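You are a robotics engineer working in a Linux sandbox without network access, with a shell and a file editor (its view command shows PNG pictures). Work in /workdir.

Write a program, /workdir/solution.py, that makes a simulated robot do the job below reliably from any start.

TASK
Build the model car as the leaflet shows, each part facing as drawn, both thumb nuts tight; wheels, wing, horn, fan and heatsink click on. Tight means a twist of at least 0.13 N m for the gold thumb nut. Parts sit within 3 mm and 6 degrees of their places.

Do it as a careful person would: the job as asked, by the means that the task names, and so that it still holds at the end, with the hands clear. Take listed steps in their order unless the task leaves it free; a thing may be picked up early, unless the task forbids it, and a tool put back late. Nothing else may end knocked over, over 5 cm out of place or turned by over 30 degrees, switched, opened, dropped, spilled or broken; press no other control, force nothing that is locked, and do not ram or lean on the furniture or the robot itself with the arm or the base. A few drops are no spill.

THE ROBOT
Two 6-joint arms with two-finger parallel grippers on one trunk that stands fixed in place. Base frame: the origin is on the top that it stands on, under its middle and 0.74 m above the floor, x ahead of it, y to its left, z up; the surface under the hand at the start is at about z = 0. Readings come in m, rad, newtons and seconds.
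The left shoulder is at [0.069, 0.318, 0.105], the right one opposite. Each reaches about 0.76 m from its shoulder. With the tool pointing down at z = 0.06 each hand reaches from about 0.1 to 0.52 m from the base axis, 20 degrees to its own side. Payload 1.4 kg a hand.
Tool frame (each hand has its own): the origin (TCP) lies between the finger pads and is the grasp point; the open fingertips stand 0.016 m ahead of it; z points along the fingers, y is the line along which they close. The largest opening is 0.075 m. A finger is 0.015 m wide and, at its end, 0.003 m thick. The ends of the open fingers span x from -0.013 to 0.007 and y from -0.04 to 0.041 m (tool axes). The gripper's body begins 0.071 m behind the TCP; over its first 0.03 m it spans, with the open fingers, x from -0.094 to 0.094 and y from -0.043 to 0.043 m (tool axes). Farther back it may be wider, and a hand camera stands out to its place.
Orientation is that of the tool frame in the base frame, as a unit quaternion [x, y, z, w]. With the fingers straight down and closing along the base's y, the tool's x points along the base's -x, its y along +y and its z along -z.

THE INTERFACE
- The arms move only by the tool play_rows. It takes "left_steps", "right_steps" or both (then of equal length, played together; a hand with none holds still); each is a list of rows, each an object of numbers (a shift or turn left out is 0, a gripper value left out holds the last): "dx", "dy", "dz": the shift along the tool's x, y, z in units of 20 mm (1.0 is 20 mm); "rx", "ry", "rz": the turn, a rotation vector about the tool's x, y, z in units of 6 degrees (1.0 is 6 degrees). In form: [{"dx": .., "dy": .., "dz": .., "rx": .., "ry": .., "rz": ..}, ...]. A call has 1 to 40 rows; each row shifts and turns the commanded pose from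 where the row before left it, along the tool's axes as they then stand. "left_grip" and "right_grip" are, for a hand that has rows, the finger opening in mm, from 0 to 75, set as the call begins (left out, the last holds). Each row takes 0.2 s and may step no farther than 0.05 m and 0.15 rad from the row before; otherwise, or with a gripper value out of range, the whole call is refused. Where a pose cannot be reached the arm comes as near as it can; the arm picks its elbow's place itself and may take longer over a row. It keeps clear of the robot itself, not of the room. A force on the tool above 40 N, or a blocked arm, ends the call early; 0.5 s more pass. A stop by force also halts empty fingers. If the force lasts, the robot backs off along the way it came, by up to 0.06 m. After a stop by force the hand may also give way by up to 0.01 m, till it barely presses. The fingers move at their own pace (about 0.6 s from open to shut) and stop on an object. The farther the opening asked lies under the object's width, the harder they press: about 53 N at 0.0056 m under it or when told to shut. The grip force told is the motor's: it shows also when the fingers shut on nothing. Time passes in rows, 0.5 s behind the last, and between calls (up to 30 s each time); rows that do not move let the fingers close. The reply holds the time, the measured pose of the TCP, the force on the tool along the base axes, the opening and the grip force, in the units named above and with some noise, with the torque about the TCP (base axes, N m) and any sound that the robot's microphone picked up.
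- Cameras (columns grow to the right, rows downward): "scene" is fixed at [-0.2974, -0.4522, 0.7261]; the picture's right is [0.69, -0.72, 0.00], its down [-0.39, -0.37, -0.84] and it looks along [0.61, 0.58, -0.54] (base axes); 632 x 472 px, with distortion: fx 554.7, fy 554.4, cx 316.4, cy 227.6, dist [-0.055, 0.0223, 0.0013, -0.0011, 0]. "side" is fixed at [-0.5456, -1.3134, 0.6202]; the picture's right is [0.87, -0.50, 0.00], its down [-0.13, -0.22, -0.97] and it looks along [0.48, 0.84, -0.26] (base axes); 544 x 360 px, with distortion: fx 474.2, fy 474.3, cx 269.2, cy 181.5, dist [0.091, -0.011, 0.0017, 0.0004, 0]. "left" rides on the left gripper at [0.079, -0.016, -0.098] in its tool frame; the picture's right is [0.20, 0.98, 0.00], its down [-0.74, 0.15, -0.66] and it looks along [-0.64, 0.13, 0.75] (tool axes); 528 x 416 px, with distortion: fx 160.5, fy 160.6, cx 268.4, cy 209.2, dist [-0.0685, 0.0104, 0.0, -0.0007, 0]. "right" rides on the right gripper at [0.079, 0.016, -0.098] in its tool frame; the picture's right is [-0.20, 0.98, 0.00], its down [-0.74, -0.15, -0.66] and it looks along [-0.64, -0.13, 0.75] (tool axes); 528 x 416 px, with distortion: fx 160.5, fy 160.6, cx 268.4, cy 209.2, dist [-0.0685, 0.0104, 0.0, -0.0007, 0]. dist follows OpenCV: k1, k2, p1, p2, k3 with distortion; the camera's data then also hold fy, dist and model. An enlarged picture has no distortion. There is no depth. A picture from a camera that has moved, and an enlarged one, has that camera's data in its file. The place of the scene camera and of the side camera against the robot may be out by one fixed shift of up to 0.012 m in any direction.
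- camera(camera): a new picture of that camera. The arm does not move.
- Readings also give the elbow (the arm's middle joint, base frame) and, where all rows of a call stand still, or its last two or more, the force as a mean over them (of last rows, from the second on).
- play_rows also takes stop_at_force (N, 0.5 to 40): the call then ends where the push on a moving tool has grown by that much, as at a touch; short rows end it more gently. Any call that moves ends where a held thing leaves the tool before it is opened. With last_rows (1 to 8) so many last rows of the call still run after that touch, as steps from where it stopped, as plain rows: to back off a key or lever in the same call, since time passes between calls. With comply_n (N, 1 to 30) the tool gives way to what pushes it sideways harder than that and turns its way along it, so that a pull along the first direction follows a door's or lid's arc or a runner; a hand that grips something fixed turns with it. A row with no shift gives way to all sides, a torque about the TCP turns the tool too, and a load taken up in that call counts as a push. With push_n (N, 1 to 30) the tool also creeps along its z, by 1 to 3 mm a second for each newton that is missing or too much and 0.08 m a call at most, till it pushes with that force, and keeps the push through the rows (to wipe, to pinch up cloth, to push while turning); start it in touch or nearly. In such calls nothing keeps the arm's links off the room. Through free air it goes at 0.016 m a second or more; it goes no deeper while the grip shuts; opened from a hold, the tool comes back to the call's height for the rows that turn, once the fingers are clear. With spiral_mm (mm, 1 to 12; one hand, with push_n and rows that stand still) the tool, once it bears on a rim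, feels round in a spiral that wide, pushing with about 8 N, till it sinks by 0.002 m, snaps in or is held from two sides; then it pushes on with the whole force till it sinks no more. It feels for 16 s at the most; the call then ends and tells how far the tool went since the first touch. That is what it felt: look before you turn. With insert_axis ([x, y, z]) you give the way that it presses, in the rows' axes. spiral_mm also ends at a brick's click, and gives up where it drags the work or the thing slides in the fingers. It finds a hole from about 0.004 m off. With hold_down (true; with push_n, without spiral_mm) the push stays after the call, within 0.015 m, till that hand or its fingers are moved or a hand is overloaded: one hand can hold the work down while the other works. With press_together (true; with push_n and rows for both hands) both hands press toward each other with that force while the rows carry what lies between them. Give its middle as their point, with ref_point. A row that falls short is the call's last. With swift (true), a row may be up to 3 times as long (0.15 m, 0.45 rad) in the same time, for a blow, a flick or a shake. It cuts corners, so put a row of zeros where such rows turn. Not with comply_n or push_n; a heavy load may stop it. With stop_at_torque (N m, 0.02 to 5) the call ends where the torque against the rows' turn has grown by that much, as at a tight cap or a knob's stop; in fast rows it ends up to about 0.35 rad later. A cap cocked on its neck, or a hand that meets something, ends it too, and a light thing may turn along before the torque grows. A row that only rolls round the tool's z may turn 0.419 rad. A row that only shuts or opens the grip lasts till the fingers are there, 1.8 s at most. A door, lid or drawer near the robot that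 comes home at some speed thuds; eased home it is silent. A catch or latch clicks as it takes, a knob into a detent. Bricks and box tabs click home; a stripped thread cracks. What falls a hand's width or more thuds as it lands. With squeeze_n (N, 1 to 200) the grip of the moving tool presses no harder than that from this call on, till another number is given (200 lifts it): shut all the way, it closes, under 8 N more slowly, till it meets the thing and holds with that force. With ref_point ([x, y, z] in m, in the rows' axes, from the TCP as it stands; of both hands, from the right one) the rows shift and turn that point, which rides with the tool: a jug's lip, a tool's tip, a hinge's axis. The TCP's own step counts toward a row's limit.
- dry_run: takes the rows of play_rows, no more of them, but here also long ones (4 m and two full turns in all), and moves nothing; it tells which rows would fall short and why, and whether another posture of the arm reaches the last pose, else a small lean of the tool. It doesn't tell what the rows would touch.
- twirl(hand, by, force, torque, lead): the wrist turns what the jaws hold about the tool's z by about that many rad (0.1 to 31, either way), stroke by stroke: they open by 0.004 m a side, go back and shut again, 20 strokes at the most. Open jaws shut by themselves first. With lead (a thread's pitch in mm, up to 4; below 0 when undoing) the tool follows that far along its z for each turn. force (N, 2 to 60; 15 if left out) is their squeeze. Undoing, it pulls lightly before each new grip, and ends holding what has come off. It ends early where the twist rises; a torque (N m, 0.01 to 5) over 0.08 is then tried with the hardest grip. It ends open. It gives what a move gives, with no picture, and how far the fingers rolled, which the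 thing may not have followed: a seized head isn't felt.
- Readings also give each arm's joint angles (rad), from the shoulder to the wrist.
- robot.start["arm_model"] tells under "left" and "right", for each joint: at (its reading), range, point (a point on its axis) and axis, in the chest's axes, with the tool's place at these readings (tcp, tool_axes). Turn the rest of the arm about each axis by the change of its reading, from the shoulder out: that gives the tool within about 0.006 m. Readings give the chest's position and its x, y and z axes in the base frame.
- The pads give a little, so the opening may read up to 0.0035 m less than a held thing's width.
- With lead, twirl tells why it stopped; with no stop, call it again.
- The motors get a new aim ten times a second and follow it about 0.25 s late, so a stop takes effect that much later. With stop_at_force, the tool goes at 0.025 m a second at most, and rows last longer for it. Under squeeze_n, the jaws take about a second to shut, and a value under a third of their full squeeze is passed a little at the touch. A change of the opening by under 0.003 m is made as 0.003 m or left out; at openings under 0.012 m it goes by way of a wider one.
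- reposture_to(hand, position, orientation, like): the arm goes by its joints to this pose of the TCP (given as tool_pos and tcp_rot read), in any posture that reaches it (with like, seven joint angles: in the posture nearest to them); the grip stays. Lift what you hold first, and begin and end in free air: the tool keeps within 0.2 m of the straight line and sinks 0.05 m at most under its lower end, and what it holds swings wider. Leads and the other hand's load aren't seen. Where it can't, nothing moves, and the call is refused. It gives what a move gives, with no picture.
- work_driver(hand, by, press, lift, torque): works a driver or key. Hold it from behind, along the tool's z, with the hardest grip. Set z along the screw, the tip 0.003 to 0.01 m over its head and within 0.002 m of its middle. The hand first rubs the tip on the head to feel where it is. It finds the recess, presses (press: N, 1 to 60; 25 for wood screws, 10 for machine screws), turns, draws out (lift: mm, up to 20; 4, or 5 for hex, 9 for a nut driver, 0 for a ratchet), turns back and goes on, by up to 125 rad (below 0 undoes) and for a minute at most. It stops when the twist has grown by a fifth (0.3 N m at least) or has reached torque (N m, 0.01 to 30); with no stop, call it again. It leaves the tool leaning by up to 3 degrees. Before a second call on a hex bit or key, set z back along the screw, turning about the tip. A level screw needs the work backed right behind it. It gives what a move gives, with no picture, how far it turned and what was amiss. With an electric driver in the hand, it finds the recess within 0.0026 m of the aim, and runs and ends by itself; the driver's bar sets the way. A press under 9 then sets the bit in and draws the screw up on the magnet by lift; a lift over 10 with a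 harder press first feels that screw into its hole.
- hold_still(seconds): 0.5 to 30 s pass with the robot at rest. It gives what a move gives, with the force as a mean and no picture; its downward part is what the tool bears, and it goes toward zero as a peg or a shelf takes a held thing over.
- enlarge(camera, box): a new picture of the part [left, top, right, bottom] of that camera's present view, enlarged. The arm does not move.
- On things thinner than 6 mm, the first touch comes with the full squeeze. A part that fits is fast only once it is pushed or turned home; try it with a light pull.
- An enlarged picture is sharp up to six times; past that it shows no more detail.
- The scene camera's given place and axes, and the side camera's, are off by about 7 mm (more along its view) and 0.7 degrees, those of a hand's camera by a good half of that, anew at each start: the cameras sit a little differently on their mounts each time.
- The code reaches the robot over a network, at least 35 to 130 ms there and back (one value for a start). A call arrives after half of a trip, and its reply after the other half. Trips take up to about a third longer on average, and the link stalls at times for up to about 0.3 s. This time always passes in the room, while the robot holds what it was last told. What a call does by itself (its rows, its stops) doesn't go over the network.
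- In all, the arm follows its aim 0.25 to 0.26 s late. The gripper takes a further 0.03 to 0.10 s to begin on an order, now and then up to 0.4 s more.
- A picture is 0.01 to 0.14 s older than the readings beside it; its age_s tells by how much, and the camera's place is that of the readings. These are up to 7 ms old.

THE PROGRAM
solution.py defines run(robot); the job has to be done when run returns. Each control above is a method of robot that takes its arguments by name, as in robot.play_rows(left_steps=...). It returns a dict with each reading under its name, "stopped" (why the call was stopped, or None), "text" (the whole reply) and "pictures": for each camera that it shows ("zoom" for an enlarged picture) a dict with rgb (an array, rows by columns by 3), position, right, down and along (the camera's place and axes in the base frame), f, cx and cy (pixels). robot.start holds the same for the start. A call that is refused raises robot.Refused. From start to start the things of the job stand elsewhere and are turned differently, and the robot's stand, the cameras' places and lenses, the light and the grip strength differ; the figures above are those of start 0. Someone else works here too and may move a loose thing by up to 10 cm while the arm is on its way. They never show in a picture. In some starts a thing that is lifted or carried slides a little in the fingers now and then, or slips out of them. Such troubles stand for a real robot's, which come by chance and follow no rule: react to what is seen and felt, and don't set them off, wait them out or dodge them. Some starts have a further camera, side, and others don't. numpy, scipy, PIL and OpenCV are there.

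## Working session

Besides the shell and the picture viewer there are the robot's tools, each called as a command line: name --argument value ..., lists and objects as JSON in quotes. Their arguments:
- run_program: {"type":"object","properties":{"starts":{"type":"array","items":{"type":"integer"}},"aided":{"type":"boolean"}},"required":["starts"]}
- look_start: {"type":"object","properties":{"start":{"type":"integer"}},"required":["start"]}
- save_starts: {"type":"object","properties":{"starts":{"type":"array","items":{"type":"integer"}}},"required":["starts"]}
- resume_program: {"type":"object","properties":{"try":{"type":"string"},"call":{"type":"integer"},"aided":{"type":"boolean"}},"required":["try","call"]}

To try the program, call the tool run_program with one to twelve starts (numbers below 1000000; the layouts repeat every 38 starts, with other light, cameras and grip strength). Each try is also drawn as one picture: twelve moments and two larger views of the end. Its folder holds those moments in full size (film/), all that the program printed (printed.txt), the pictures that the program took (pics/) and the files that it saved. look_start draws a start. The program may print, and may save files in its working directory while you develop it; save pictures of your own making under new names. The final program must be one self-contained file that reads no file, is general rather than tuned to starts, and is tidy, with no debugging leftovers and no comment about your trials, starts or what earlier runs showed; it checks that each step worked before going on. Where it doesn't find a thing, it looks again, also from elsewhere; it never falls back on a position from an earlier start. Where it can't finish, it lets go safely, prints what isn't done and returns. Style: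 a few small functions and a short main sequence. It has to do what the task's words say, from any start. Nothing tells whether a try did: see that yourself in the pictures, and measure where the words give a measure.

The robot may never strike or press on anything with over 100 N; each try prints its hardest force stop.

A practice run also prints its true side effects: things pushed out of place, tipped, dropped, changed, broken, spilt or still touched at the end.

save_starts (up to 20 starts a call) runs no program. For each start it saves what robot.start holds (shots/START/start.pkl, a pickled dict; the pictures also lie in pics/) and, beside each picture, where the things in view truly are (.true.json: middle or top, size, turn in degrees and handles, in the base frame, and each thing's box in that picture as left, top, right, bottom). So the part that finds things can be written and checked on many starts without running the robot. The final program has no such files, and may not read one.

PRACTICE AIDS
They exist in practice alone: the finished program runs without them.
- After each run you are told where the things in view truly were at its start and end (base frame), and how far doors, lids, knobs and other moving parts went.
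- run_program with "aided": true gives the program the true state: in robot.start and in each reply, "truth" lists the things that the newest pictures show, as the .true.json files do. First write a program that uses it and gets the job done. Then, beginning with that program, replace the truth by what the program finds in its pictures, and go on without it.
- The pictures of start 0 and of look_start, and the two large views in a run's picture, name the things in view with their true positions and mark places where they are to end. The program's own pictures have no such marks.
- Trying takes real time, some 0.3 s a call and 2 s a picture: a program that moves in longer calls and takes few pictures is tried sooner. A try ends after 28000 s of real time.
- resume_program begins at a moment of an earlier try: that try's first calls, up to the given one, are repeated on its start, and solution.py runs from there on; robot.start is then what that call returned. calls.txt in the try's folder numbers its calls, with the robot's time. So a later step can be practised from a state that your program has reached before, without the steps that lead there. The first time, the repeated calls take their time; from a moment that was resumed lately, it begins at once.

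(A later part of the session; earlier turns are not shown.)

```bash
cd /workdir; cat dev/src/80_plan.py; cat dev/src/30_models.py
```

```text
# ---------------------------------------------------------------- choosing grasps

HARD = 14  # the cost from which a grasp is too tight to rely on
SKEWS = 0, -15, 15, -30, 30, -45, 45, 90
ELBOW_ROOM = Body(rod(0, 0, 160, -50, 50, "skip"))  # kept free round a part that is stuck
Hold = namedtuple("Hold", "arm pose grasp width skew steep way seated")  # one end of a move


def strain(q):
    """The cost of postures near the ends of the joints' ranges."""
    return 5 * np.exp((0.04 - np.minimum(q - LOWEST, HIGHEST - q)) / 0.06).sum(-1)


def hand_costs(arm, scene, tools, openings, way, wanted=True, backs=(0,)):
    """What it costs the hand to follow a way (shifts) from each of these poses, and to draw back so far; infinite where it can't."""
    costs, openings = np.where(wanted, np.zeros(tools.shape[:-2]), np.inf), np.broadcast_to(openings, tools.shape[:-2])
    for offset, back in itertools.product(along(np.array(way, float), 12), backs):
        live = np.isfinite(costs)
        if not live.any():
            break
        q = arm.joints(shift(*offset) @ tools[live] @ shift(z=-back))
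        cost, fine = np.full(len(q), np.inf), ~np.isnan(q[:, 0])
        if fine.any():
            room = arm.room(q[fine], scene, openings[live][fine])
            room = (room - np.where(np.arange(room.shape[1]) < arm.balls[:, 4].nonzero()[0].size, 0, 2)).min(1)
            cost[fine] = np.where(room > 0.5, 6 / (np.abs(room) + 0.3) + strain(q[fine]), np.inf)
        costs[live] = np.maximum(costs[live], cost)
    for tool in arm.shunned:
        far, turned = gap(tools, tool)
        costs += 25 * np.exp(-(far / 20) ** 2 - (turned / 20) ** 2)
    return costs


class Stop:
    """A pose of a part, and what each grasp costs there. The open hand comes and goes along its fingers, or if need be from
    above; the part leaves or arrives by the best of some ways (shifts from that pose)."""

    def __init__(self, cell, arm, part, pose, ways, slack, wanted=True):
        self.arm, self.part, self.pose, self.ways = arm, part, pose, [np.array(way, float) for way in ways]
        scene, tools, openings = cell.scene(arm, part), pose @ part.folds[:, None] @ part.grasps, np.minimum(part.widths + slack, 75)
        empty = hand_costs(arm, scene, tools, openings, ways[0][:1], wanted, (0, 11, 22, 33) if slack else (0,))
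        self.steep = np.isinf(empty) & (pose is part.pose and not part.racked)
        empty = np.minimum(empty, 4 + hand_costs(arm, scene, tools, openings, [0 * UP, 33 * UP], self.steep))
        self.table = np.array([np.maximum(empty, hand_costs(arm, scene, tools, part.widths, way, np.isfinite(empty))) + norm(way[1, :2]) / 40
                               for way in self.ways])
        if pose is part.seat:
            elbows = np.nan_to_num(arm.joints(shift(*self.ways[0][-1]) @ tools)[..., 2])
            self.table += 4 * np.exp((0.55 - elbows) / 0.2) + part.blind * (part.slot is None)  # a stretched arm places things poorly
        self.costs = self.table.min((0, 1))

    def hold(self, number):
        part, (way, fold) = self.part, np.unravel_index(self.table[..., number].argmin(), self.table.shape[:2])
        return Hold(self.arm, self.pose @ part.folds[fold], part.grasps[number], part.widths[number], part.skews[number],
                    self.steep[fold, number], self.ways[way], self.pose is part.seat)


def along(way, spacing):
    return np.concatenate([way[:1]] + [np.linspace(a, b, 2 + int(norm(b - a) / spacing))[1:] for a, b in zip(way, way[1:])])


def ways_out(cell, part):
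    """The ways by which a part can be taken off the bench: straight up, or else first sideways."""
    scene, skin, ways = cell.scene(cell.arms[0], part)[1:], carry(part.pose, part.skin), []
    now = clearance(scene, skin, 0).min()

    def room(*leg):
        return clearance(scene, skin + along(np.array(leg), 5)[:, None], 0).min()

    if part.racked or room(0 * UP, 38 * UP) > min(4, now - 0.5):
        return [[0 * UP, 38 * UP]]
    for side in turn("z", rad(range(0, 360, 20)))[:, :3, 0]:
        for out in np.outer(range(10, 130, 10), side) + 2 * UP:
            if room(out - 10 * side, out) < min(2, now - 0.5):
                break
            if room(out, out + 38 * UP) > 6:
                ways.append([0 * UP, out, out + 38 * UP])
                break
    return sorted(ways, key=lambda way: norm(way[1]))[:9]


def cheapest(part, starts, ends):
    """The best of all moves between these stops: its cost, and its two ends."""
    moves = [(start.costs + end.costs + part.awkward, start, end) for start in starts for end in ends if start.arm is end.arm]
    moves = [(costs.min(), start.hold(costs.argmin()), end.hold(costs.argmin())) for costs, start, end in moves]
    return min(moves, key=lambda move: move[0], default=(np.inf,))


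def departures(cell, part):
    if part.pose[2, 3] < 6 and part.pose[2, 2] > 0.95 and not part.racked:
        part.pose = shift(*part.pose[:2, 3]) @ turn("z", np.arctan2(part.pose[1, 0], part.pose[0, 0]))
    ways = ways_out(cell, part)
    return [Stop(cell, arm, part, part.pose, ways, 8) for arm in cell.arms if ways]


def grasp_cost(cell, part):
    return min([(stop.costs + part.awkward).min() for stop in departures(cell, part)], default=np.inf)


def hemmed_in(cell, part):
    """Whether a part will be hard to get at, once the parts before it are on the car."""
    earlier = {other: other.pose for other in cell.parts[:cell.parts.index(part)]}
    for other in earlier:
        other.pose = other.seat
    cost = grasp_cost(cell, part)
    for other in earlier:
        other.pose = earlier[other]
    return cost > HARD


def discomfort(cell, scene, skin):
    """How badly a thing would lie for the hands: too far off, too near an arm's foot, hemmed in, or under the deck."""
    reach = min(norm(skin.mean(0)[:2] - arm.base[:2, 3]) for arm in cell.arms)
    room = clearance(scene, np.r_[skin, skin * (1, 1, 0) + DECK * UP], 0, 45.0).min()
    return max(0, reach - 430, 220 - reach) / 4 + 45 - room - clearance([(UNDER_DECK, HERE)], skin, 0, 1.0).min() / 2


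def outlets(cell, part, *without):
    """Straight pushes along the bench after which a part lies better; the best first, each with how badly it still lies."""
    scene, skin, found = cell.scene(cell.arms[0], part, *without)[1:], carry(part.pose, part.skin), []
    least, now = min(3, clearance(scene, skin, 0).min() - 0.5), discomfort(cell, scene, skin)
    for direction in turn("z", rad(np.arange(0, 360, 15)))[:, :3, 0]:
        best = now
        for push in np.outer(range(20, 141, 20), direction):
            if clearance(scene, np.r_[skin + push - 10 * direction, skin + push], 0).min() < least:
                break
            cost = discomfort(cell, scene, skin + push) + norm(push) / 20
            if cost < best - 3:
                best = cost
                found.append((cost, push))
    return sorted(found, key=lambda outlet: outlet[0])


def stances():
    """Ways to hold the strap for a push along x: lying with an edge ahead, or as a paddle with a face or its end ahead.
    Each has a cost, a slant against the push, the strap's pose, and the way by which it can be slipped in."""
    for slant, side, beyond in itertools.product(rad([0, -22, 22]), (1, -1), (8, 16, 35)):
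        yield 8 * abs(slant) + 60 / beyond, slant, shift(0, side * (69 - beyond), 4), (0, side, 0)
    for rise, lean, flip in itertools.product(rad([45, 60, 75, 90, 115, 140, 165, 180]), rad([0, -12, 12, -28, 28, -50, 50]), (0, np.pi)):
        pose = turn("x", lean) @ turn("y", -rise) @ turn("z", -np.pi / 2) @ turn("y", flip) @ shift(0, 60.5, -2)
        if rise < 2.5 or not lean:
            yield 7 + 4 * abs(rise - 1.7) + 4 * abs(lean), 0, shift(z=5.5 + 6 * np.sin(rise)) @ pose, (-1, 0, 0)


def stroke(scene, skin, strap, push, slant, stance, out, margin):
    """The strap's last pose in a stroke against a thing, and its way back from there; None if it would hit something else."""
    frame, blade = shift(*skin.mean(0)[:2]) @ turn("z", np.arctan2(push[1], push[0]) + slant), carry(stance, strap.skin)
    behind = carry(inv(frame), skin)[:, 0].min() - blade[blade[:, 2] < skin[:, 2].max() + 3, 0].max() - 4 - margin / 1.5
    blade, end = carry(frame @ shift(behind), blade), push + 5 * unit(push)
    if any(clearance(scene, blade + along(np.array([end, 0 * end]), pace)[:, None], 0, 3.0).min() < 2 for pace in (200, 8)):
        return None
    for entry in np.outer([0, 40, 80, 120], frame[:3, :3] @ out):
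        way = np.array([end, 0 * end, entry, entry + 45 * UP])
        if clearance(scene, blade + along(way[1:3], 8)[:, None], 0, 3.0).min() < 2:
            return None
        if clearance(scene, blade + along(way[2:], 8)[:, None], 0, 7.0).min() > margin:
            return shift(*end) @ frame @ shift(behind) @ stance, way - end


def plan_stroke(cell, part):
    """The best stroke of the strap against a part: its cost, the push, and the strap's move from where it lies."""
    strap, scene, skin = cell.strap, cell.scene(cell.arms[0], part, cell.strap)[1:], carry(part.pose, part.skin)
    starts, best = departures(cell, strap), (np.inf,)
    trials = [(cost + clumsy + 4 * (6 - margin), push, *stance, margin)
              for (cost, push), (clumsy, *stance), margin in itertools.product(outlets(cell, part, strap), stances(), (6, 2))]
    for cost, push, *stance in sorted(trials, key=lambda trial: trial[0]):
        if cost + 8 > best[0]:
            break
        if found := stroke(scene, skin, strap, push, *stance):
            ends = [Stop(cell, start.arm, strap, found[0], found[1:], 0, np.isfinite(start.costs)) for start in starts]
            effort, *move = cheapest(strap, starts, ends)
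            best = min(best, (cost + effort, push, *move), key=lambda entry: entry[0])
    if np.isfinite(best[0]): log("  stroke", part.name, best[2].arm.name, best[0], "push", best[1], "entry", best[3].way[2] - best[3].way[1], "grasp", best[2].grasp[:3, 3], "axis", best[3].pose[:3, 1], "hand", (best[3].pose @ best[3].grasp)[:3, 2])  #DEV
    return best


def fingertips(tilts, spins=(0,)):
    """Poses of the shut hand with the lowest corner of its fingertips at the origin; and how far each leans."""
    rolls, tilts, spins = (rad(np.ravel(grid)) for grid in np.meshgrid(np.arange(0, 360, 15), tilts, spins))
    turns = turn("z", rolls) @ turn("y", np.pi + tilts) @ turn("z", spins)
    corners = np.array([3, 0, 16]) - np.array([4, 2.9, 0]) * np.sign(turns[:, 2, :3].round(3))
    distinct = (tilts > 0) | (spins == 0)
    return (turns @ shift(*-corners.T))[distinct], tilts[distinct]


def plan_drag(cell, part):
    """The best way to draw a part along under a fingertip: its cost, the push, the arm, and its first pose."""
    (tips, tilts), best = fingertips([0, 15, 30, 42, 54, 66], range(0, 360, 20)), (np.inf,)
    half, height = np.minimum(part.body.high, -part.body.low)[:2], 50 - cast([(part.body, HERE)], np.array([0, 2, 50]), -UP[None])[0][0]
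    tools = shift(*part.pose[:2, 3], height + 2) @ tips
    for arm in cell.arms:
        scene = cell.scene(arm, part)
        live = np.isfinite(hand_costs(arm, scene, tools, 0, [(0, 0, 0), (0, 0, 20)]))
        for cost, push in outlets(cell, part):
            trail = -unit(push) * min(10, 1 / np.abs(unit(push) @ part.pose[:3, :2] / half).max() - 5)
            costs = cost + 12 * height / half.min() + 2 * tilts + hand_costs(arm, scene, shift(*trail) @ tools, 0, [push + 20 * UP, push, 0 * UP], live)
            best = min(best, (costs.min(), push, arm, shift(*trail) @ tools[costs.argmin()]), key=lambda entry: entry[0])
            if cost + 3 + 12 * height / half.min() > best[0]:
                break
    if np.isfinite(best[0]): log("  drag", part.name, best[2].name, best[0], "push", best[1], "z", best[3][:3, 2])  #DEV
    return best


def plan(cell, part, aside):
    """The next move for a part: to its seat if its turn has come and that goes well with one grasp, or else to a better place."""
    starts = departures(cell, part)
    way = np.outer([part.drop, part.entry + 14], part.seat[:3, 2])
    ends = [Stop(cell, arm, part, part.seat, [way], 5, part.final) for arm in cell.arms]
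    best = cheapest(part, starts, ends)
    ideal = min((end.costs + part.awkward).min() for end in ends)
    total, draw, taken = np.inf if aside else best[0], cell.random.normal, cell.scene(cell.arms[0], part)[1:]
    taken += [(ELBOW_ROOM, other.pose) for other in cell.parts if other.stuck and other is not part and not other.placed and other.pose is not None]
    log("  direct", part.name, best[0], "ideal", ideal, np.array([min((s.costs + part.awkward).min() for s in starts if s.arm is a) for a in cell.arms if starts]))  #DEV
    for attempt in range(900 * np.isfinite(ideal)):
        if total < ideal + 6 + attempt / 12 and (attempt == 0 or attempt > 25):
            break
        spot = cell.mounts @ shift(draw(280, 90), draw(cell.random.choice([-480, -230, 0, 0, 0, 230, 480]), 90))
        pose = spot @ turn("z", cell.random.uniform(0, 2 * np.pi)) @ shift(*-part.body.middle[:2])
        if outside(spot[None, :3, 3], NEAR + 30, FAR - 50)[0] or clearance(taken, carry(pose, part.skin), 0, 30.0).min() < min(30, 40 - attempt / 30):
            continue
        stops = [Stop(cell, arm, part, pose, [[0 * UP, 30 * UP]], 14,
                      np.isfinite([stop.costs for stop in starts + ends if stop.arm is arm]).any(0)) for arm in cell.arms]
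        move = cheapest(part, starts, stops)
        if move[0] / 2 + cheapest(part, stops, ends)[0] + 3 < total:
            total, best = move[0] / 2 + cheapest(part, stops, ends)[0] + 3, move
    if not np.isfinite(total):
        raise Impasse(f"no grasp takes the {part.name} to its seat")
    log("  plan", part.name, best[1].arm.name, "total", total, "seat" if best[2].seated else best[2].pose[:2, 3], "way", best[1].way[-1], "width", best[1].width, "tilt", np.degrees(np.arccos(-best[1].grasp[2, 2])), "skew", best[1].skew * 57.3, "cost", best[0])  #DEV
    return best[1:]


def sound_plan(cell, part, aside):
    """A move at both ends of which the robot's guard lets the hand be."""
    for _ in range(6):
        start, end = plan(cell, part, aside)
        cell.make_way(start.arm)
        barred = [hold.pose @ hold.grasp for hold in (start, end) if not hold.arm.allows(hold.pose @ hold.grasp)]
        if not barred:
            return start, end
        log("  barred")  #DEV
        start.arm.shunned += barred
    raise Trouble(f"the hands can't get at the {part.name}")


# ---------------------------------------------------------------- the kit and the bench
# The world frame lies on the bench under the middle of the chassis: x away from the robot, y to the car's front.

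PAINTS = dict(any=(np.nan,) * 3, skip=(np.nan,) * 3, table=(170, 170, 170), deck=(62, 62, 66), black=(45, 45, 48),
              rim=(135, 137, 145), blue=(25, 90, 165), steel=(np.nan,) * 3, rotor=(np.nan,) * 3, wood=(160, 120, 70), white=(185, 182, 172),
              red=(165, 35, 42), yellow=(205, 165, 40), green=(50, 130, 70), orange=(205, 100, 48), gold=(165, 125, 45),
              purple=(110, 45, 150), lime=(160, 185, 45), foam=(70, 70, 76))
DECK, FRONT, REAR, AXLE, STAND_END = 33.0, 112.0, -155.0, 54.0, -87.0
HERE, UP = np.eye(4), np.array([0, 0, 1.0])
PLATE = np.array([(40, -198), (57.5, -92), (57.5, 91.5), (42, 182), (-42, 182), (-57.5, 91.5), (-57.5, -92), (-40, -198)])


def chassis():
    solids = prism(PLATE, DECK - 2.5, DECK, "deck")
    for bay in (-28, -7, 48, 96), (31, -42, 36, 42), (31, 14, 28, 38), (31, 68, 22, 42), (2, -126, 42, 32):
        solids += rim(*bay, np.add([(0, 0), (0, 5.6), (2.3, 8), (2.3, 0)], (0, DECK)), "rim")
    for y in 52, -66:
        solids += rod(-28, y, 4.8, DECK, DECK + 23.8, "blue") + rod(-28, y, 2.5, DECK + 23.8, DECK + 38.6, "steel")
    solids += rod(46, -82, 5.7, DECK, DECK + 16.1, "black") + hole(46, -82, 2.75, DECK + 16.1)
    solids += mirrored(rod(30, 160, 6.9, DECK, DECK + 14, "black") + hole(30, 160, 3.75, DECK + 14))
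    solids += mirrored(rod(25, -188, 5.3, DECK, DECK + 62, "black") + rod(25, -188, 2.9, DECK + 62, DECK + 70.2, "black"))
    for y in FRONT, REAR:
        solids += mirrored(box(50, y, 6, 15, DECK, DECK + 28, "blue") + across(
            y, AXLE, rod(0, 0, 5.85, 53, 64, "blue") + rod(0, 0, 7.25, 64, 69.7, "steel") + rod(0, 0, 3, 69.7, 85, "steel")))
    solids += across(REAR, AXLE, rod(0, 0, 21.5, -39, -33, "white") + rod(0, 0, 3.4, -47, 47, "steel"))
    solids += mirrored(prism(np.array([(9, 95.9), (47, 99.9), (47, 102.1), (9, 98.1)]), DECK + 8.4, DECK + 10.6, "skip"))
    solids += box(0, FRONT, 94, 11.5, DECK + 10, DECK + 13.4, "black") + box(0, -0.5, 131.3, 174.5, 0, DECK - 3.5, "wood")
    return solids + mirrored(box(62, 70, 8, 30, DECK - 3.5, DECK + 3, "skip") + box(62, -70, 8, 30, DECK - 3.5, DECK + 3, "skip"))


def racks():
    solids = box(90, -326, 150, 135, 0, 4, "wood") + box(-145, 0, 28, 120, 0, 2, "wood")
    solids += [solid for x in (50, 130) for y in (-271, -311, -340, -380) for solid in box(x, y, 28, 5, 4, 12, "white")]
    return solids + box(-145, 35, 27, 8, 2, 10, "white") + box(-145, -35, 27, 8, 2, 10, "white")


def surroundings():
    """Room that the hands keep out of: the leaflet, the walls, the corner with the mug, and the neighbouring job."""
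    leaflet = along_x([(-210, 0), (205, 0), (205, 1), (-210, 1)], 156, 353, "any")[0].corners
    ridge = leaflet + (0, 0, 267) + np.where(leaflet[:, :1] < 200, (131, 0, 0), 0)
    return ([Solid(leaflet[[0, 1, 5, 4]], ridge[[0, 1, 5, 4]], "any")] + box(403, 0, 100, 2400, 0, 900, "any")
            + box(0, 560, 1400, 100, 0, 900, "any") + rod(265, 420, 42, 0, 102, "any") + box(265, 365, 40, 45, 10, 92, "any")
            + rod(292, -422, 36, 0, 205, "any") + box(-20, -600, 200, 160, 0, 12, "any")
            + box(-10, -850, 230, 380, 0, 90, "any") + box(240, -850, 240, 440, 0, 330, "any"))


TABLE, CHASSIS = Body(box(-50, -300, 820, 1640, -30, -0.01, "table")), Body(chassis())
RACKS, ROOM, UNDER_DECK = Body(racks()), Body(surroundings()), Body(prism(PLATE, -100, 100, "skip"))
ROD_RACK = Body(box(85, 310, 60, 150, 0, 5, "wood") + [solid for y in (260, 310, 360) for solid in rod(85, y, 8, 5, 22, "wood")])


class Part:
    """A part of the kit. Its own frame lies in its underside; it goes home along that frame's -z.

    seat: its pose on the car. folds: in how many turns about z it looks the same. grips: (point, closing axis, width).
    entry: how far from its seat it first meets the car. fastening: how it is made fast. tints: the colours that give it away.
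    slot: its pose in a rack. drop: how far from its seat it may be let go. lean: how far the hand may tilt there.
    caught: how near its seat it has surely entered. sighted: how often it is tried by sight alone, before its depth is felt."""

    def __init__(self, name, solids, seat, folds, grips, entry, fastening, tints, slot=None, drop=0, lean=180, caught=None, sighted=1):
        self.name, self.body, self.seat, self.entry, self.fastening = name, Body(solids), seat, entry, fastening
        self.caught, self.thin, self.sighted = caught or entry - min(4, entry / 3), self.body.high[0] < 7, sighted
        self.tints, self.slot, self.drop, self.folds = tints.split(), slot, drop, turn("z", np.arange(folds) * 2 * np.pi / folds)
        self.pose, self.lost_at, self.skin, self.frame = slot, None, self.body.skin(9), 12 + 1.1 * min(self.body.radius, 55)
        self.stuck = self.placed = self.fast = self.fitted = False
        self.body.name = name  #DEV
        self.grips, self.lean = grips, lean
        self.find_grasps([0], 12)

    def find_grasps(self, skews, pace):
        """Lists the poses of the hand on the part. Fingers that close on it askew can only take it to another place on the bench."""
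        rows = []
        for (point, axis, width), flip, pitch, depth, skew in itertools.product(self.grips, (0, np.pi), rad(np.arange(0, 360, pace)), (6, 10, 13), rad(skews)):
            frame = turn("z", np.pi / 2) if axis == "x" else HERE if axis == "y" else turn("x", np.arctan2(axis[2], axis[1]))
            frame = turn("z", skew) @ frame @ turn("y", pitch) @ turn("z", flip)
            if (flip == 0 or len(self.folds) % 2 or any(point[:2])) and not (skew and frame[2, 2] > -0.4):
                awkward = (np.arccos(-frame[2, 2]) / 0.8) ** 2 + (depth - 6) ** 2 / 30 + norm(point[:2]) / 15 + 12 * np.sqrt(abs(skew))
                rows.append((shift(*point) @ frame @ shift(3 - 0.4 * depth, 0, -depth), width, awkward + max(0, width - 53) / 2.5, skew))
        grasps, widths, awkward, skews = (np.array(column, float) for column in zip(*rows))
        fits = np.zeros(len(rows), bool)
        for wider in range(14):
            untried = ~fits & (widths < 68) & ((skews != 0) | (wider == 0))
            hands = carry(grasps[untried] @ shift(z=[[0], [-8]]), hand_at(widths[untried] + 3))
            fits[untried] = clearance([(self.body, HERE)], hands, HAND_BALLS[:, 3]).min((0, 2)) > 0
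            widths[~fits] += 3
        self.grasps, self.widths, self.awkward, self.skews = grasps[fits], widths[fits], awkward[fits], skews[fits]
        self.blind = np.maximum(0, 7 - 18 * unit(carry(self.grasps, [(79, 0, -98)])[:, 0])[:, 2])
        self.final = (-self.grasps[:, 2, 2] > np.cos(rad(self.lean + 1))) & (self.skews == 0)

    @property
    def middle(self):
        return carry(self.pose, [self.body.middle])[0]

    @property
    def racked(self):
        return self.slot is not None and gap(self.pose, self.slot)[0] < 25 and self.pose[:3, 2] @ self.slot[:3, 2] > 0.9

    def lose(self, place):
        self.pose, self.lost_at, self.placed = None, place, False


def heatsink():
    def arch(y):
        return np.sqrt(19.6 ** 2 - y ** 2) - 11.4

    fins = [solid for y in np.arange(-3.5, 4) * 3.98 for solid in box(0, y, 30, 1.4, arch(y) - 1, 17, "blue")]
    ys = np.linspace(-14.6, 14.6, 5)
    return fins + [solid for a, b in zip(ys, ys[1:]) for solid in along_x(
        [(a, arch(a) - 1.5), (b, arch(b) - 1.5), (b, arch(b)), (a, arch(a))], -15, 15, "blue")]


def kit():
    """The parts in the leaflet's order."""
    servo = filleted(1, box(0, 0, 20, 40, 0, 28, "black")) + box(0, 0, 20.3, 40.3, 8.5, 20, "red") + rod(0, 10, 3, 28, 34, "gold")
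    controller = filleted(1.2, box(0, 0, 34, 40, 0, 20, "green")) + rim(0, 0, 29, 29, [(0, 20), (0, 22), (2.4, 24), (2.4, 20)], "green")
    motor = box(0, 0, 40, 30, 0, 14, "black") + across(0, 26, rod(0, 0, 18, -25, 25, "steel") + rod(0, 0, 16, 25, 27.5, "black")
                                                       + rod(0, 0, 1.5, -34, -25, "steel") + rod(0, 0, 8, -41, -34, "gold"))
    battery = filleted(2, box(0, 0, 46, 94, 0, 24, "orange")) + box(0, 0, 37, 86.5, 24, 24.1, "black")
    corner = np.array([(14, 12), (12, 14), (-12, 14), (-14, 12)])
    fan = prism(np.r_[corner, -corner], 0, 12, "black") + hole(0, 0, 12.35, 12, "rotor")
    horn = rod(0, 0, 8, 0, 11, "purple") + hole(0, 0, 3.4, 11)
    horn += prism(np.array([(-24, -2.4), (-6, -4.4), (-6, 4.4), (-24, 2.4)]), 7.8, 11, "purple")
    side = np.array([(62, -18.5), (62, 6), (41, 17.3), (21, 23.3)])
    bumper = prism(np.r_[side, [(0, 25.2)], side[::-1] * (-1, 1)], 0, 15, "foam") + mirrored(hole(30, 0, 7.5, 15))
    end = 8.5 * np.c_[np.cos(np.linspace(0, np.pi, 7)), np.sin(np.linspace(0, np.pi, 7))] + (0, 60.5)
    strap = prism(np.r_[end, -end], 0, 4, "red") + hole(0, 59, 2.9, 4) + hole(0, -59, 2.9, 4)
    nut = rod(0, 0, 6.5, 0, 4.7, "gold") + rod(0, 0, 11, 4.7, 14, "gold") + hole(0, 0, 3, 14)
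    wing = box(0, 1.7, 140.6, 37.6, 0, 2.5, "lime") + along_x([(-17, 0), (-18.2, 2.8), (-26.2, 14.4), (-27.8, 13.2)], -70.3, 70.3, "lime")
    wing += mirrored(along_x([(-26.8, 0), (20.4, 0), (20.4, 8), (-1.3, 21.5), (-28.5, 21.5)], 70.3, 72.5, "lime") + hole(25, 0, 3.25, 2.5))
    aerial = rod(0, 0, 2.2, 0, 105.5, "orange") + rod(0, 0, 3, 105.5, 112, "black")
    post = rod(0, 0, 3.42, 0, 70, "blue") + rod(0, 0, 6.45, 47.4, 50.2, "blue")
    wheel = rod(0, 0, 28.6, 0, 2, "black", 29) + rod(0, 0, 29, 2, 23, "black") + rod(0, 0, 29, 23, 25, "black", 28.6)
    wheel += hole(0, 0, 22.15, 0, "white") + hole(0, 0, 22.15, 25, "white")
    parts = [
        Part("servo", servo, shift(31, 68, DECK), 1, [((0, 0, 19), "x", 20), ((0, 0, 19), "y", 40)], 8, "", "dark red"),
        Part("receiver", filleted(1.5, box(0, 0, 26, 36, 0, 17, "yellow")), shift(31, 14, DECK), 2,
             [((0, 0, 12.5), "x", 26), ((0, 0, 12.5), "y", 36)], 8, "", "yellow", drop=2),
        Part("speed controller", controller, shift(31, -42, DECK), 2, [((0, 0, 15), "x", 34), ((0, 0, 15), "y", 40)], 8, "", "green"),
        Part("motor", motor, shift(2, -126, DECK), 1, [((0, 0, 26), "y", 36), ((0, 0, 32), "x", 52.5)], 8, "", "grey yellow dark"),
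        Part("battery", battery, shift(-28, -7, DECK), 2, [((0, y, 15), "x", 46) for y in (0, 14, 30)], 8, "", "orange dark"),
        Part("fan", fan, shift(31, -42, DECK + 20), 4, [((0, 0, 10), "x", 28)], 4, "click", "dark orange"),
        Part("horn", horn, shift(31, 78, DECK + 28), 1, [((0, 0, 7), "y", 16)], 6, "click", "purple", caught=3, sighted=0),
        Part("heatsink", heatsink(), shift(2, -126, DECK + 37.3), 2, [((0, 0, 11), "x", 30), ((0, 0, 10), "y", 29.2)], 7, "click", "blue",
             sighted=3),
        Part("bumper", bumper, shift(0, 160, DECK), 1, [((0, 3.3, 8), "y", 43.7)], 14, "", "grey dark"),
        Part("strap", strap, shift(-28, -7, DECK + 24), 2, [((0, y, 3), "x", 17) for y in (0, 56)], 15, "", "red", shift(-145, 0, 10), 4)]
    parts += [Part("thumb nut", nut, shift(-28, y, DECK + 27.4), 24, [((0, 0, 9.5), "y", 22)], 11, "thread", "yellow", lean=0) for y in (52, -66)]
    parts += [Part("wing", wing, shift(0, -188, DECK + 62), 1, [((0, -22.8, 9), (0, 4, 3), 2.2), ((71.4, -10, 13), "x", 2.2), ((-71.4, -10, 13), "x", 2.2)],
                   8, "poke", "lime", lean=35.5),
              Part("aerial", aerial, shift(46, -82, DECK), 24, [((0, 0, z), "y", 4.4) for z in (50, 70, 90)], 16, "", "orange",
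                   shift(85, 260, 5), sighted=0)]
    parts += [Part("body post", post, shift(x, 160, DECK), 24, [((0, 0, z), "y", 6.9) for z in (35, 65)], 14, "", "blue",
                   shift(85, y, 5), sighted=0) for x, y in ((30, 310), (-30, 360))]
    for out, x in (-1, 50), (1, 130):
        facing = turn("y", out * np.pi / 2)
        parts += [Part("wheel", wheel, shift(out * 65.3, y, AXLE) @ facing, 24, [((24, 0, 12.5), (0, 0, 1), 25), ((0, 0, 12.5), "y", 58)],
                       15, "pinch", "dark", shift(x - out * 12.5, slot, 34) @ facing, 5, caught=7.5, sighted=5) for y, slot in ((FRONT, -291), (REAR, -360))]
    return parts
```

```bash
cd /workdir; cat dev/sm; cat dev/at; cat dev/devrun.py | head -120; dev/sm 049 | cut -c1-200 | head -90
```

```text
#!/bin/bash
# sm batch : troubles and the end of these runs
for d in /workdir/runs/$1*; do echo "== $(basename $d) fitted $(grep -c FITTED $d/log.txt) $(tail -1 $d/log.txt | cut -c1-100)"
grep "TROUBLE\|GIVEUP\|Error\|MISSING\|REFUSED\|stopped in\|NOTE.*left the\|out of reach" $d/log.txt | grep -v "sank and bears" | sed 's/  */ /g; s/ t[0-9]* c[0-9]*\]/]/; s/TROUBLE //' | cut -c1-${W:-110} | uniq -f1 | head -${N:-8}; done
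#!/bin/bash
# at run from to : log lines between these calls
d=$(ls -d /workdir/runs/*$1* | tail -1)
awk -v a=$2 -v b=$3 '{n=substr($1,2)+0} n>=a && n<=b' $d/log.txt | grep -v "stops so far" | grep -v "${X:-suspect\|\] view \|sight \|direct \|CMP}" | sed 's/  */ /g; s/\[ /[/g; s/ t[0-9]* c[0-9]*\]/]/; s/; the commanded pose.*\] F/ F/' | cut -c1-${W:-140} | head -${N:-50}
"""Dev harness: counts calls, saves and restores checkpoints."""
import sys, pickle, traceback, os
sys.path.insert(0,'/workdir/dev')
import car
from car import *
car.print=lambda *a:None
import time; T0=time.time(); LIMIT=5400
class Proxy:
    def __init__(s, robot): s._r=robot; s.start=robot.start; s.Refused=robot.Refused
    def __getattr__(s, k):
        if k.startswith('_'): raise AttributeError(k)
        f=getattr(s._r,k)
        def g(**a):
            DEVS['calls']+=1
            if time.time()-T0>LIMIT: log('TIMEOUT'); raise SystemExit
            return f(**a)
        return g
    def __reduce__(s): return (type(None),())
def resume(robot, run, call):
    import glob
    f=glob.glob(f'/workdir/runs/{run}/ck{call:04d}_*.pkl')[0]
    cell=pickle.load(open(f,'rb')); cell.robot=Proxy(robot); DEVS['calls']=call
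    refresh(cell)
    for a in cell.arms:
        a.robot=cell.robot; old=a.tool; a.take(robot.start)
    return cell
def guard(f,*a):
    try: return f(*a)
    except Exception: log('CRASH',traceback.format_exc())
    except SystemExit:
        if f.__name__ in('install','recover'): raise
def startno(): return int(os.getcwd().split('start')[-1].split('_')[0])
def compare(cell):
    from mock import truth
    T=truth(startno())
    for p in cell.parts:
        if p.slot is not None: continue
        c=[t for t in T if t.name==p.name and t.pose is not None]
        if p.pose is None: log('CMP',p.name,'MISSING',[t.pose[:2,3] for t in c]); continue
        if not c: log('CMP',p.name,'no truth',p.pose[:3,3]); continue
        t=min(c,key=lambda t:norm(t.middle-p.middle)); log('CMP',p.name,p.middle-t.middle,gap(p.pose@p.folds,t.pose)[1].min())
def offline(run, tag):
    import glob
    f=sorted(glob.glob(f'/workdir/runs/*{run}*/ck*{tag}*.pkl'))[-1]; DEVS['save']=False
    cell=pickle.load(open(f,'rb')); refresh(cell); return cell
def refresh(cell):
    cell.strap=cell.parts[9]; cell.__dict__.setdefault('bench',HERE)
    for a in cell.arms:
        a.__dict__.setdefault('felt',None)
        if a.holding is False: a.holding=None
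    for p,n in zip(cell.parts,kit()):
        for k,v in n.__dict__.items():
            if k not in p.__dict__ or k not in ('pose','fitted','placed','fast','lost_at','dropped','stuck'): setattr(p,k,v)
def why(cell,arm,part,pose,way,slack=8,top=6,wanted=None):
    G=(pose@part.folds[:,None]@part.grasps); W=np.broadcast_to(part.widths,G.shape[:2]); m=np.ones(G.shape[:2],bool)&(True if wanted is None else wanted); G=G[m]; W=np.minimum(W[m]+slack,75)
    Q=np.array([arm.joints(shift(*o)@G) for o in along(np.array(way,float),12)]); ok=~np.isnan(Q[...,0]).any(0); print(arm.name,'reachable at 0:',(~np.isnan(Q[0,:,0])).sum(),'all way:',ok.sum(),'of',len(G))
    if not ok.any(): return
    sc=cell.scene(arm,part); Q=Q[:,ok]; G=G[ok]; W=W[ok]; R=np.array([arm.room(q,sc,W) for q in Q]); nf=arm.balls[:,4].nonzero()[0].size; R[...,nf:]-=3; best=R.min((0,2))
    names={id(TABLE):'TABLE',id(CHASSIS):'CHASSIS',id(RACKS):'RACKS',id(ROD_RACK):'ROD_RACK',id(ROOM):'ROOM',id(TRUNK):'TRUNK',id(FOOT):'FOOT'}
    for i in np.argsort(-best)[:top]:
        k,b=np.unravel_index(R[:,i].argmin(),R[:,i].shape); r=[arm.room(Q[k,i],[e],W[i])[b] for e in sc]; e=sc[np.argmin(r)]
        print('  room',best[i].round(1),'tilt',np.degrees(np.arccos(-G[i,2,2])).round(),'step',k,'ball',b,'finger' if b<nf else arm.balls[b,:3] if b<len(arm.balls) else 'arm',('SELF' if arm.room(Q[k,i],[],W[i])[b]<=min(r) else names.get(id(e[0]),getattr(e[0],'name','other'))),np.degrees(Q[k,i]).round(),'own',arm.room(Q[0,i],[(part.body,pose)],W[i]).min().round(1))
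def jac(q):
    T=links(q)[3]; J=np.zeros((6,6))
    for i in range(6):
        d=np.zeros(6); d[i]=1e-5; U=links(q+d)[3]
        J[:3,i]=(U-T)[:3,3]/1e-5/1000; J[3:,i]=Rotation.from_matrix(U[:3,:3]@T[:3,:3].T).as_rotvec()/1e-5
    return J
def tell(arm,tag=''):
    W=np.r_[arm.reply[arm.name+'_contact_force'],arm.reply[arm.name+'_ft_torque']]; e=solve(arm.command)-arm.q; tau=-jac(arm.q).T@W
    log(tag,'W',W,'e',e*1000,'tau',tau,'K',np.round(tau/e),'tool',arm.tool[:3,3],arm.reply.get('heard'))
def full(robot,first=0,cell=None):
    if cell is None:
        cell=Cell(Proxy(robot)); get_bearings(cell); checkpoint(cell,'bearings')
        try: survey(cell,cell.parts)
        except Trouble as t: log('TROUBLE',t)
        compare(cell); checkpoint(cell,'survey')
    bad=0
    for p in cell.parts[first:]:
        if not p.fitted and not guard(install,cell,p):
            log('GIVEUP',p.name); bad+=1
            if bad>1 or p.name in('battery','strap'): break
            guard(recover,cell)
            for q in cell.parts:
                if (p.name,q.name) in (('servo','horn'),('speed controller','fan'),('motor','heatsink')): q.fitted=True
            p.fitted=True
    for arm in cell.arms: cell.make_way(arm)
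    log('END',sum(p.fitted for p in cell.parts),'bad',bad,[p.name for p in cell.parts if not p.fitted][:1])
def prepass(robot):
    cell=Cell(Proxy(robot)); get_bearings(cell); checkpoint(cell,'bearings')
    try: survey(cell,cell.parts)
    except Trouble as t: log('TROUBLE',t)
    compare(cell); checkpoint(cell,'survey')
    for p in cell.parts:
        if p.slot is None: persist(cell,p,True)
    for p in cell.parts:
        if p.slot is None and p.stuck: persist(cell,p,True)
    log('END',[p.name for p in cell.parts if p.slot is None and (p.pose is None or hemmed_in(cell,p))])
def peeks(robot):
    cell=Cell(Proxy(robot)); get_bearings(cell); checkpoint(cell,'bearings')
    try: survey(cell,cell.parts)
    except Trouble as t: log('TROUBLE',t)
    compare(cell); checkpoint(cell,'survey')
    keep={p:p.pose for p in cell.parts}
    for k in range(2):
      for end in 1,-1:
        for p in cell.parts:
            if p.slot is None and p.pose is not None and outside(p.middle[None],CHASSIS.low,CHASSIS.high)[0]<25 and abs(p.middle[0])<70 and p.body.high[2]<26: p.pose=None
        if cell.parts[5].pose is not None and abs(cell.parts[5].pose[:2,3]).max()>330: cell.parts[5].pose=None
        guard(peek,cell,end)
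        for p in cell.parts: p.pose=keep[p]
    log('END')
== 049_start228 fitted 15 [1660 t2281 c189] END 17 bad 2 ['wheel']
OverflowError: cannot convert float infinity to integer
[319] GIVEUP motor
[892] the wing doesn't lie as it seemed to 
[1245] NOTE right stopped in row 4 (right hand): the held thing left the tool; the commanded pose is now the m
[1245] the wheel has slipped out of the fingers 
[1389] the hands can't get at the wheel 
[1658] GIVEUP wheel
== 049_start229 fitted 19 [1878 t2194 c181] END 20 bad 1 []
[113] the bumper is not where it was 
[987] NOTE right stopped in row 21 (right hand): the held thing left the tool; the commanded pose is now the m
OverflowError: cannot convert float infinity to integer
[1052] GIVEUP wing
[1405] the right arm can't reach that far
[1662] the wheel doesn't enter its seat
== 049_start230 fitted 12 [1233 t1493 c136] END 13 bad 2 ['aerial']
[201] the bumper sits badly in the fingers 
OverflowError: cannot convert float infinity to integer
[280] GIVEUP receiver
OverflowError: cannot convert float infinity to integer
[1231] GIVEUP aerial
== 049_start231 fitted 19 [2012 t2232 c172] END 20 bad 1 []
OverflowError: cannot convert float infinity to integer
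[1562] GIVEUP aerial
[1582] the fingers missed the body post 
== 049_start232 fitted 19 [2145 t2575 c278] END 20 bad 1 []
[424] the fingers missed the fan 
[443] the fan is not where it was 
[458] the fan doesn't lie as it seemed to 
[1621] the wing doesn't enter its seat
OverflowError: cannot convert float infinity to integer
[1621] GIVEUP wing
== 049_start233 fitted 19 [1765 t2179 c176] END 20 bad 1 []
[1342] NOTE right stopped in row 2 (right hand): the arm was blocked (hand on something outside); the commande
OverflowError: cannot convert float infinity to integer
[1758] GIVEUP wheel
== 049_start234 fitted 20 [1738 t2078 c202] END 20 bad 0 []
[269] the motor is not where it was 
[393] the fan doesn't lie as it seemed to 
[406] the fan is not where it was 
[1169] no free way for the right arm
== 049_start235 fitted 17 [1762 t2201 c234] END 18 bad 2 ['wheel']
[637] the left arm can't reach that far
[792] NOTE left None ["left hand out of reach, approached as far as the arm can: row 1 (row 1: the arm can't t
[910] the bumper is not where it was 
OverflowError: cannot convert float infinity to integer
[1533] GIVEUP aerial
[1760] no grasp takes the wheel to its seat 
[1760] GIVEUP wheel
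== 049_start236 fitted 10 [1548 t2156 c185] END 12 bad 2 ['wing']
[174] the servo is not where it was 
OverflowError: cannot convert float infinity to integer
[343] GIVEUP motor
[763] something is in the way of the left hand 
[938] the wing doesn't lie as it seemed to 
[1028] NOTE right stopped in row 3 (right hand): the arm was blocked (hand on something outside); the commande
[1546] GIVEUP wing
== 049_start237 fitted 10 [1034 t1211 c171] END 11 bad 2 ['thumb nut']
[242] the motor is not where it was 
OverflowError: cannot convert float infinity to integer
[564] GIVEUP fan
OverflowError: cannot convert float infinity to integer
[1032] GIVEUP thumb nut
== 049_start238 fitted 2 [991 t1272 c245] END 3 bad 2 ['motor']
[352] the hands can't get at the receiver 
OverflowError: cannot convert float infinity to integer
[916] GIVEUP receiver
OverflowError: cannot convert float infinity to integer
[989] GIVEUP motor
== 049_start239 fitted 19 
OverflowError: cannot convert float infinity to integer
[1444] GIVEUP wheel
[1517] NOTE left None ["left hand out of reach, approached as far as the arm can: row 28 (row 28: the arm can'
```

```bash
cd /workdir; grep -H "slipped out\|held thing left" runs/*/log.txt | sed 's/runs\///; s/\/log.txt//; s/  */ /g; s/the commanded.*F/F/' | cut -c1-150 | tail -70; du -sh runs; df -h /workdir | tail -1
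```

```text
030_start0:[703 t1124 c8] NOTE left stopped in row 1 (left hand): the held thing left the tool; F [2.7, 0.6, 1.0]
040_start58:[342 t404 c52] NOTE left stopped in row 5 (left hand): the held thing left the tool; F [0.5, 0.2, -0.2]
040_start58:[342 t404 c52] TROUBLE the fan has slipped out of the fingers
040_start59:[500 t563 c74] TROUBLE the heatsink has slipped out of the fingers
045_start116:[390 t479 c70] NOTE left stopped in row 4 (left hand): the held thing left the tool; F [-0.2, -0.5, 0.5]
045_start116:[390 t479 c70] TROUBLE the battery has slipped out of the fingers
045_start116:[933 t1342 c120] NOTE right stopped in row 31 (right hand): the held thing left the tool; F [-2.9, -2.1, -0.8]
045_start122:[164 t230 c46] NOTE left stopped in row 11 (left hand): the held thing left the tool; F [-1.3, 2.2, -0.4]
045_start122:[164 t230 c47] TROUBLE the wing has slipped out of the fingers
045_start130:[917 t1288 c128] NOTE left stopped in row 20 (left hand): the held thing left the tool; F [-3.5, 1.4, -1.3]
046_start144:[1191 t1630 c310] NOTE right stopped in row 27 (right hand): the held thing left the tool; F [-1.0, -1.3, -0.8]
047_start167:[232 t296 c60] NOTE right stopped in row 7 (right hand): the held thing left the tool; F [-1.0, 0.7, -0.2]
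047_start167:[232 t296 c60] TROUBLE the motor has slipped out of the fingers 
049_start228:[1245 t1580 c119] NOTE right stopped in row 4 (right hand): the held thing left the tool; F [-0.7, -0.1, 0.8]
049_start228:[1245 t1580 c119] TROUBLE the wheel has slipped out of the fingers 
049_start229:[987 t1270 c93] NOTE right stopped in row 21 (right hand): the held thing left the tool; F [-0.3, -0.4, 0.4]
20G	runs
/dev/vda        252G   22G   60G  27% /
```

```bash
cd /workdir; for s in 228 229 230 231 232 233 235 236 237 238 239; do grep -B12 "^OverflowError" runs/049_start$s/log.txt | grep -o "in [a-z_]*$" | tr '\n' ' ' ; echo " <- $s"; done; grep -h "slid?" runs/049*/log.txt | sed 's/  */ /g' | cut -c1-140 | head -50
```

```text
in adapted in overlap in clearance in _amin  <- 228
in adapted in overlap in clearance in _amin  <- 229
in look_in_hand in overlap in clearance in _amin in look_in_hand in overlap in clearance in _amin  <- 230
in look_in_hand in overlap in clearance in _amin  <- 231
in adapted in overlap in clearance in _amin  <- 232
in look_in_hand in overlap in clearance in _amin  <- 233
in look_in_hand in overlap in clearance in _amin  <- 235
in look_in_hand in overlap in clearance in _amin  <- 236
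in look_in_hand in overlap in clearance in _amin in look_in_hand in overlap in clearance in _amin  <- 237
in look_in_hand in overlap in clearance in _amin in look_in_hand in overlap in clearance in _amin  <- 238
in adapted in overlap in clearance in _amin  <- 239
[246 t315 c47] slid? 0.59 0.64 [ 1.14 -0.24 -1.26 -0.01 0.23 0.06]
[252 t323 c48] slid? 0.53 0.59 [-0.05 0.49 1.25 -0.13 -2.96 0.04]
[262 t332 c49] slid? 0.5 0.64 [ 2.12 -1.44 -3.25 0.78 1.85 -1.04]
[287 t363 c53] slid? 0.45 0.46 [ 0.47 -0.03 -0.09 0.07 -1.34 0.19]
[289 t367 c54] slid? 0.37 0.4 [-0.15 0.1 0.24 0.09 0.01 0.1 ]
[299 t376 c55] slid? 0.28 0.34 [ 2.5 -1.41 -3.68 0.41 2.51 0.04]
[299 t376 c57] slid? 0.28 0.35 [-0.65 0.03 0.88 -0.22 -1.22 0.24]
[319 t399 c60] slid? 0.58 0.58 [-1.85 0.81 0.5 -2.77 -7.6 1.49]
[401 t476 c66] slid? 0.58 0.6 [-0.15 0.1 0.23 -0.01 -0.42 0.06]
[403 t480 c67] slid? 0.59 0.6 [ 0.44 -0.15 -0.97 0.08 0.73 -0.18]
[411 t486 c68] slid? 0.4 0.43 [-1.79 -0.01 1.69 -0.14 0.74 0.04]
[459 t542 c71] slid? 0.56 0.58 [ 0.3 0.32 -0.36 0.04 -1.55 -0.17]
[583 t659 c78] slid? 0.51 0.55 [-1.19 0.19 0.44 -0.24 6.14 0.05]
[587 t666 c80] slid? 0.51 0.56 [ 0.45 0.08 -0.78 0.01 -0.01 -0.02]
[589 t670 c81] slid? 0.56 0.62 [-0.09 0.06 1.92 -0.2 -6.11 0.02]
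[919 t1252 c99] slid? 0.57 0.57 [-0.04 -0.11 1.32 0.44 -0.6 0.58]
[1651 t2263 c187] slid? 0.47 0.5 [-0.98 0.09 1.04 -0.15 -0.12 -0.04]
[145 t172 c36] slid? 0.52 0.53 [ 0.62 -0.14 -1.45 0.29 1.66 -0.7 ]
[148 t178 c38] slid? 0.6 0.6 [-0.35 0.25 0.58 0.16 -0.15 -0.03]
[150 t181 c39] slid? 0.6 0.62 [-0.01 -0.13 -0.05 -0.11 -0.05 0.11]
[163 t192 c40] slid? 0.59 0.61 [ 0.23 0.12 -0.3 -0.39 0.62 -0.08]
[184 t213 c42] slid? 0.51 0.53 [-1. -0.19 -0.88 0.21 2.32 0.72]
[230 t257 c46] slid? 0.51 0.52 [ 0.03 0.01 0.05 0.11 -0.32 0.01]
[237 t264 c47] slid? 0.53 0.54 [-0.14 0.04 0.09 0.15 0.2 0. ]
[260 t291 c50] slid? 0.47 0.48 [ 0.07 -0.44 -0.91 2.19 -1.13 -1.06]
[265 t298 c51] slid? 0.48 0.6 [-10.23 0.55 4.32 -0. 23.92 0.54]
[268 t301 c53] slid? 0.51 0.59 [-6.08 0.15 1.56 -0.55 16.32 0.63]
[285 t316 c54] slid? 0.57 0.63 [-1.93 0.13 0.86 -0.12 4.34 -0.07]
[363 t393 c59] slid? 0.57 0.62 [ 0.02 -0.09 -0.24 -0.03 -0.04 -0.01]
[366 t397 c60] slid? 0.48 0.5 [ 1.11 -0.27 -1.81 0.44 0.86 -0.46]
[381 t410 c61] slid? 0.41 0.41 [-1.36 -0.07 0.38 -0.29 2.38 0.18]
[410 t440 c64] slid? 0.49 0.5 [-0.88 0.28 0.53 0.24 -1.5 0.9 ]
[414 t445 c65] slid? 0.59 0.63 [-0.53 0.05 0.6 0.02 -0.71 0.15]
[530 t560 c70] slid? 0.56 0.56 [-0.29 0.14 0.35 0.1 -0.01 -0.15]
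[593 t626 c74] slid? 0.51 0.52 [-0.9 -0.06 -0.62 0.16 5.97 -0.01]
[596 t635 c75] slid? 0.53 0.54 [-0.58 -0.07 0.79 -0.26 0.14 -0.04]
[598 t638 c77] slid? 0.58 0.56 [ 0.01 -0.08 -0.04 -0.13 0.03 0. ]
[605 t644 c78] slid? 0.6 0.69 [ 0.53 0.39 1.03 -0.31 -6.72 0.05]
[764 t922 c85] slid? 0.46 0.46 [-0.69 -0.12 -0.59 -0.08 5.59 -0.04]
[791 t960 c87] slid? 0.5 0.56 [-0.87 -0.35 1.63 0.6 -0.58 0.08]
[1052 t1342 c100] slid? 0.51 0.51 [ 0.52 1.27 -8.82 -3.9 2.67 0.02]
[1559 t1862 c150] slid? 0.6 0.68 [ 0.3 -0.12 -2.76 0.04 -7.41 0.03]
[1595 t1893 c153] slid? 0.57 0.62 [-0.08 -0. 3.16 0.17 7.92 -0.24]
[1671 t1959 c158] slid? 0.59 0.64 [-0.08 -0. 0.16 -0.04 0.29 -0.03]
[1688 t1977 c161] slid? 0.59 0.66 [ 0.78 -0.04 2.64 -0.18 1.99 0.02]
[1692 t1981 c163] slid? 0.57 0.64 [ 0.16 -0.1 6.23 0.55 14.35 -0.5 ]
[1712 t2001 c165] slid? 0.58 0.64 [-0.01 -0.04 0.57 0.02 1.23 0.12]
[1717 t2008 c167] slid? 0.57 0.61 [-0.07 -0.07 1.28 -0.45 2.62 0.13]
[1721 t2012 c168] slid? 0.57 0.67 [ 0.22 -0.01 -1.49 0.92 -4.18 -0.52]
[1821 t2107 c173] slid? 0.57 0.66 [ 0.9 0.5 -1.82 0.34 1.64 0.67]
```

```bash
cd /workdir; N=14 W=170 dev/at 049_start229 980 995; echo; N=12 W=170 dev/at 046_start144 1186 1196; echo;  N=10 W=170 dev/at 045_start130 912 920; echo; for r in "040_start58 336 343" "040_start59 494 501" "045_start116 384 391" "045_start122 158 165" "047_start167 226 233" "049_start228 1238 1246"; do echo "== $r"; N=7 W=120 dev/at $r; done
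```

```text
[985] INSPECT thumb nut [0.56 0.59 0.55] 0.66 [-0.17 0.16 0.53 -0.11 0.51 0.26]
[987] NOTE right stopped in row 21 (right hand): the held thing left the tool F [-0.3, -0.4, 0.4]
[987] stroke 10 False [0.01] 0.0
[995] INSPECT thumb nut [0.55 0.56 0.56] 0.61 [-0.3 0.14 0.14 -0.26 0.19 0.32]

[1189] INSPECT thumb nut [0.63 0.62 0.61] 0.67 [-0.02 0.33 0.64 0.23 0. -1.3 ]
[1191] NOTE right stopped in row 27 (right hand): the held thing left the tool F [-1.0, -1.3, -0.8]
[1191] stroke 12 False [-0.04] 0.0

[915] INSPECT thumb nut [0.62 0.61 0.62] 0.61 [-0.11 0.17 0.23 -0.41 0.18 0.13]
[917] NOTE left stopped in row 20 (left hand): the held thing left the tool F [-3.5, 1.4, -1.3]
[917] stroke 10 False [0.] 0.0

== 040_start58 336 343
[339] gripped 26.9 of 28 opening 52 near [0. 0. 11.43] [0.22 0.38 0.45]
[341] in hand 0.73 [1. 0.03 0.52 -0.14 0.12 0.17]
[342] NOTE left stopped in row 5 (left hand): the held thing left the tool F [0.5, 0.2, -0.2]
[342] TROUBLE the fan has slipped out of the fingers
== 040_start59 494 501
[500] TROUBLE the heatsink has slipped out of the fingers
== 045_start116 384 391
[387] gripped 45.5 of 46.0 opening 70.0 near [0. 0. 17.14] [0.43 -0.54 -0.36]
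[389] in hand 0.79 [0.09 0.04 -0.2 0.02 0.13 -0.18]
[390] NOTE left stopped in row 4 (left hand): the held thing left the tool F [-0.2, -0.5, 0.5]
[390] TROUBLE the battery has slipped out of the fingers
== 045_start122 158 165
[159] gripped 1.2 of 2.2 opening 15.2 near [40. 0. 0.] [-0.52 -1.94 -0.22]
[162] slid? 0.18 0.22 [-11.23 -0.05 -4.4 0.14 -6. 0.24]
[162] in hand 0.18 [-2.17 -0.23 -1.53 -0.76 -2.52 1.18]
[164] NOTE left stopped in row 11 (left hand): the held thing left the tool F [-1.3, 2.2, -0.4]
[164] TROUBLE the wing has slipped out of the fingers
== 047_start167 226 233
[229] gripped 35.1 of 36.0 opening 60.0 [0.56 -0.16 0.07]
[231] slid? 0.55 0.56 [-1.55 -0.4 0.86 -0.13 -0.31 -0.13]
[231] in hand 0.55 [-1.45 -0.48 0.67 -0.14 -0.46 0.02]
[232] NOTE right stopped in row 7 (right hand): the held thing left the tool F [-1.0, 0.7, -0.2]
[232] TROUBLE the motor has slipped out of the fingers 
== 049_start228 1238 1246
[1238] look wheel [0.78 0.78] [0.26 0.2 0.3 0.23 0.07 -0.12] at [64.57 -356.89 32.53 -35. -84.84 35.18]
[1244] gripped 24.3 of 25.0 opening 49.0 [-0.06 -0.2 -0.09]
[1245] NOTE right stopped in row 4 (right hand): the held thing left the tool F [-0.7, -0.1, 0.8]
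[1245] TROUBLE the wheel has slipped out of the fingers 
```

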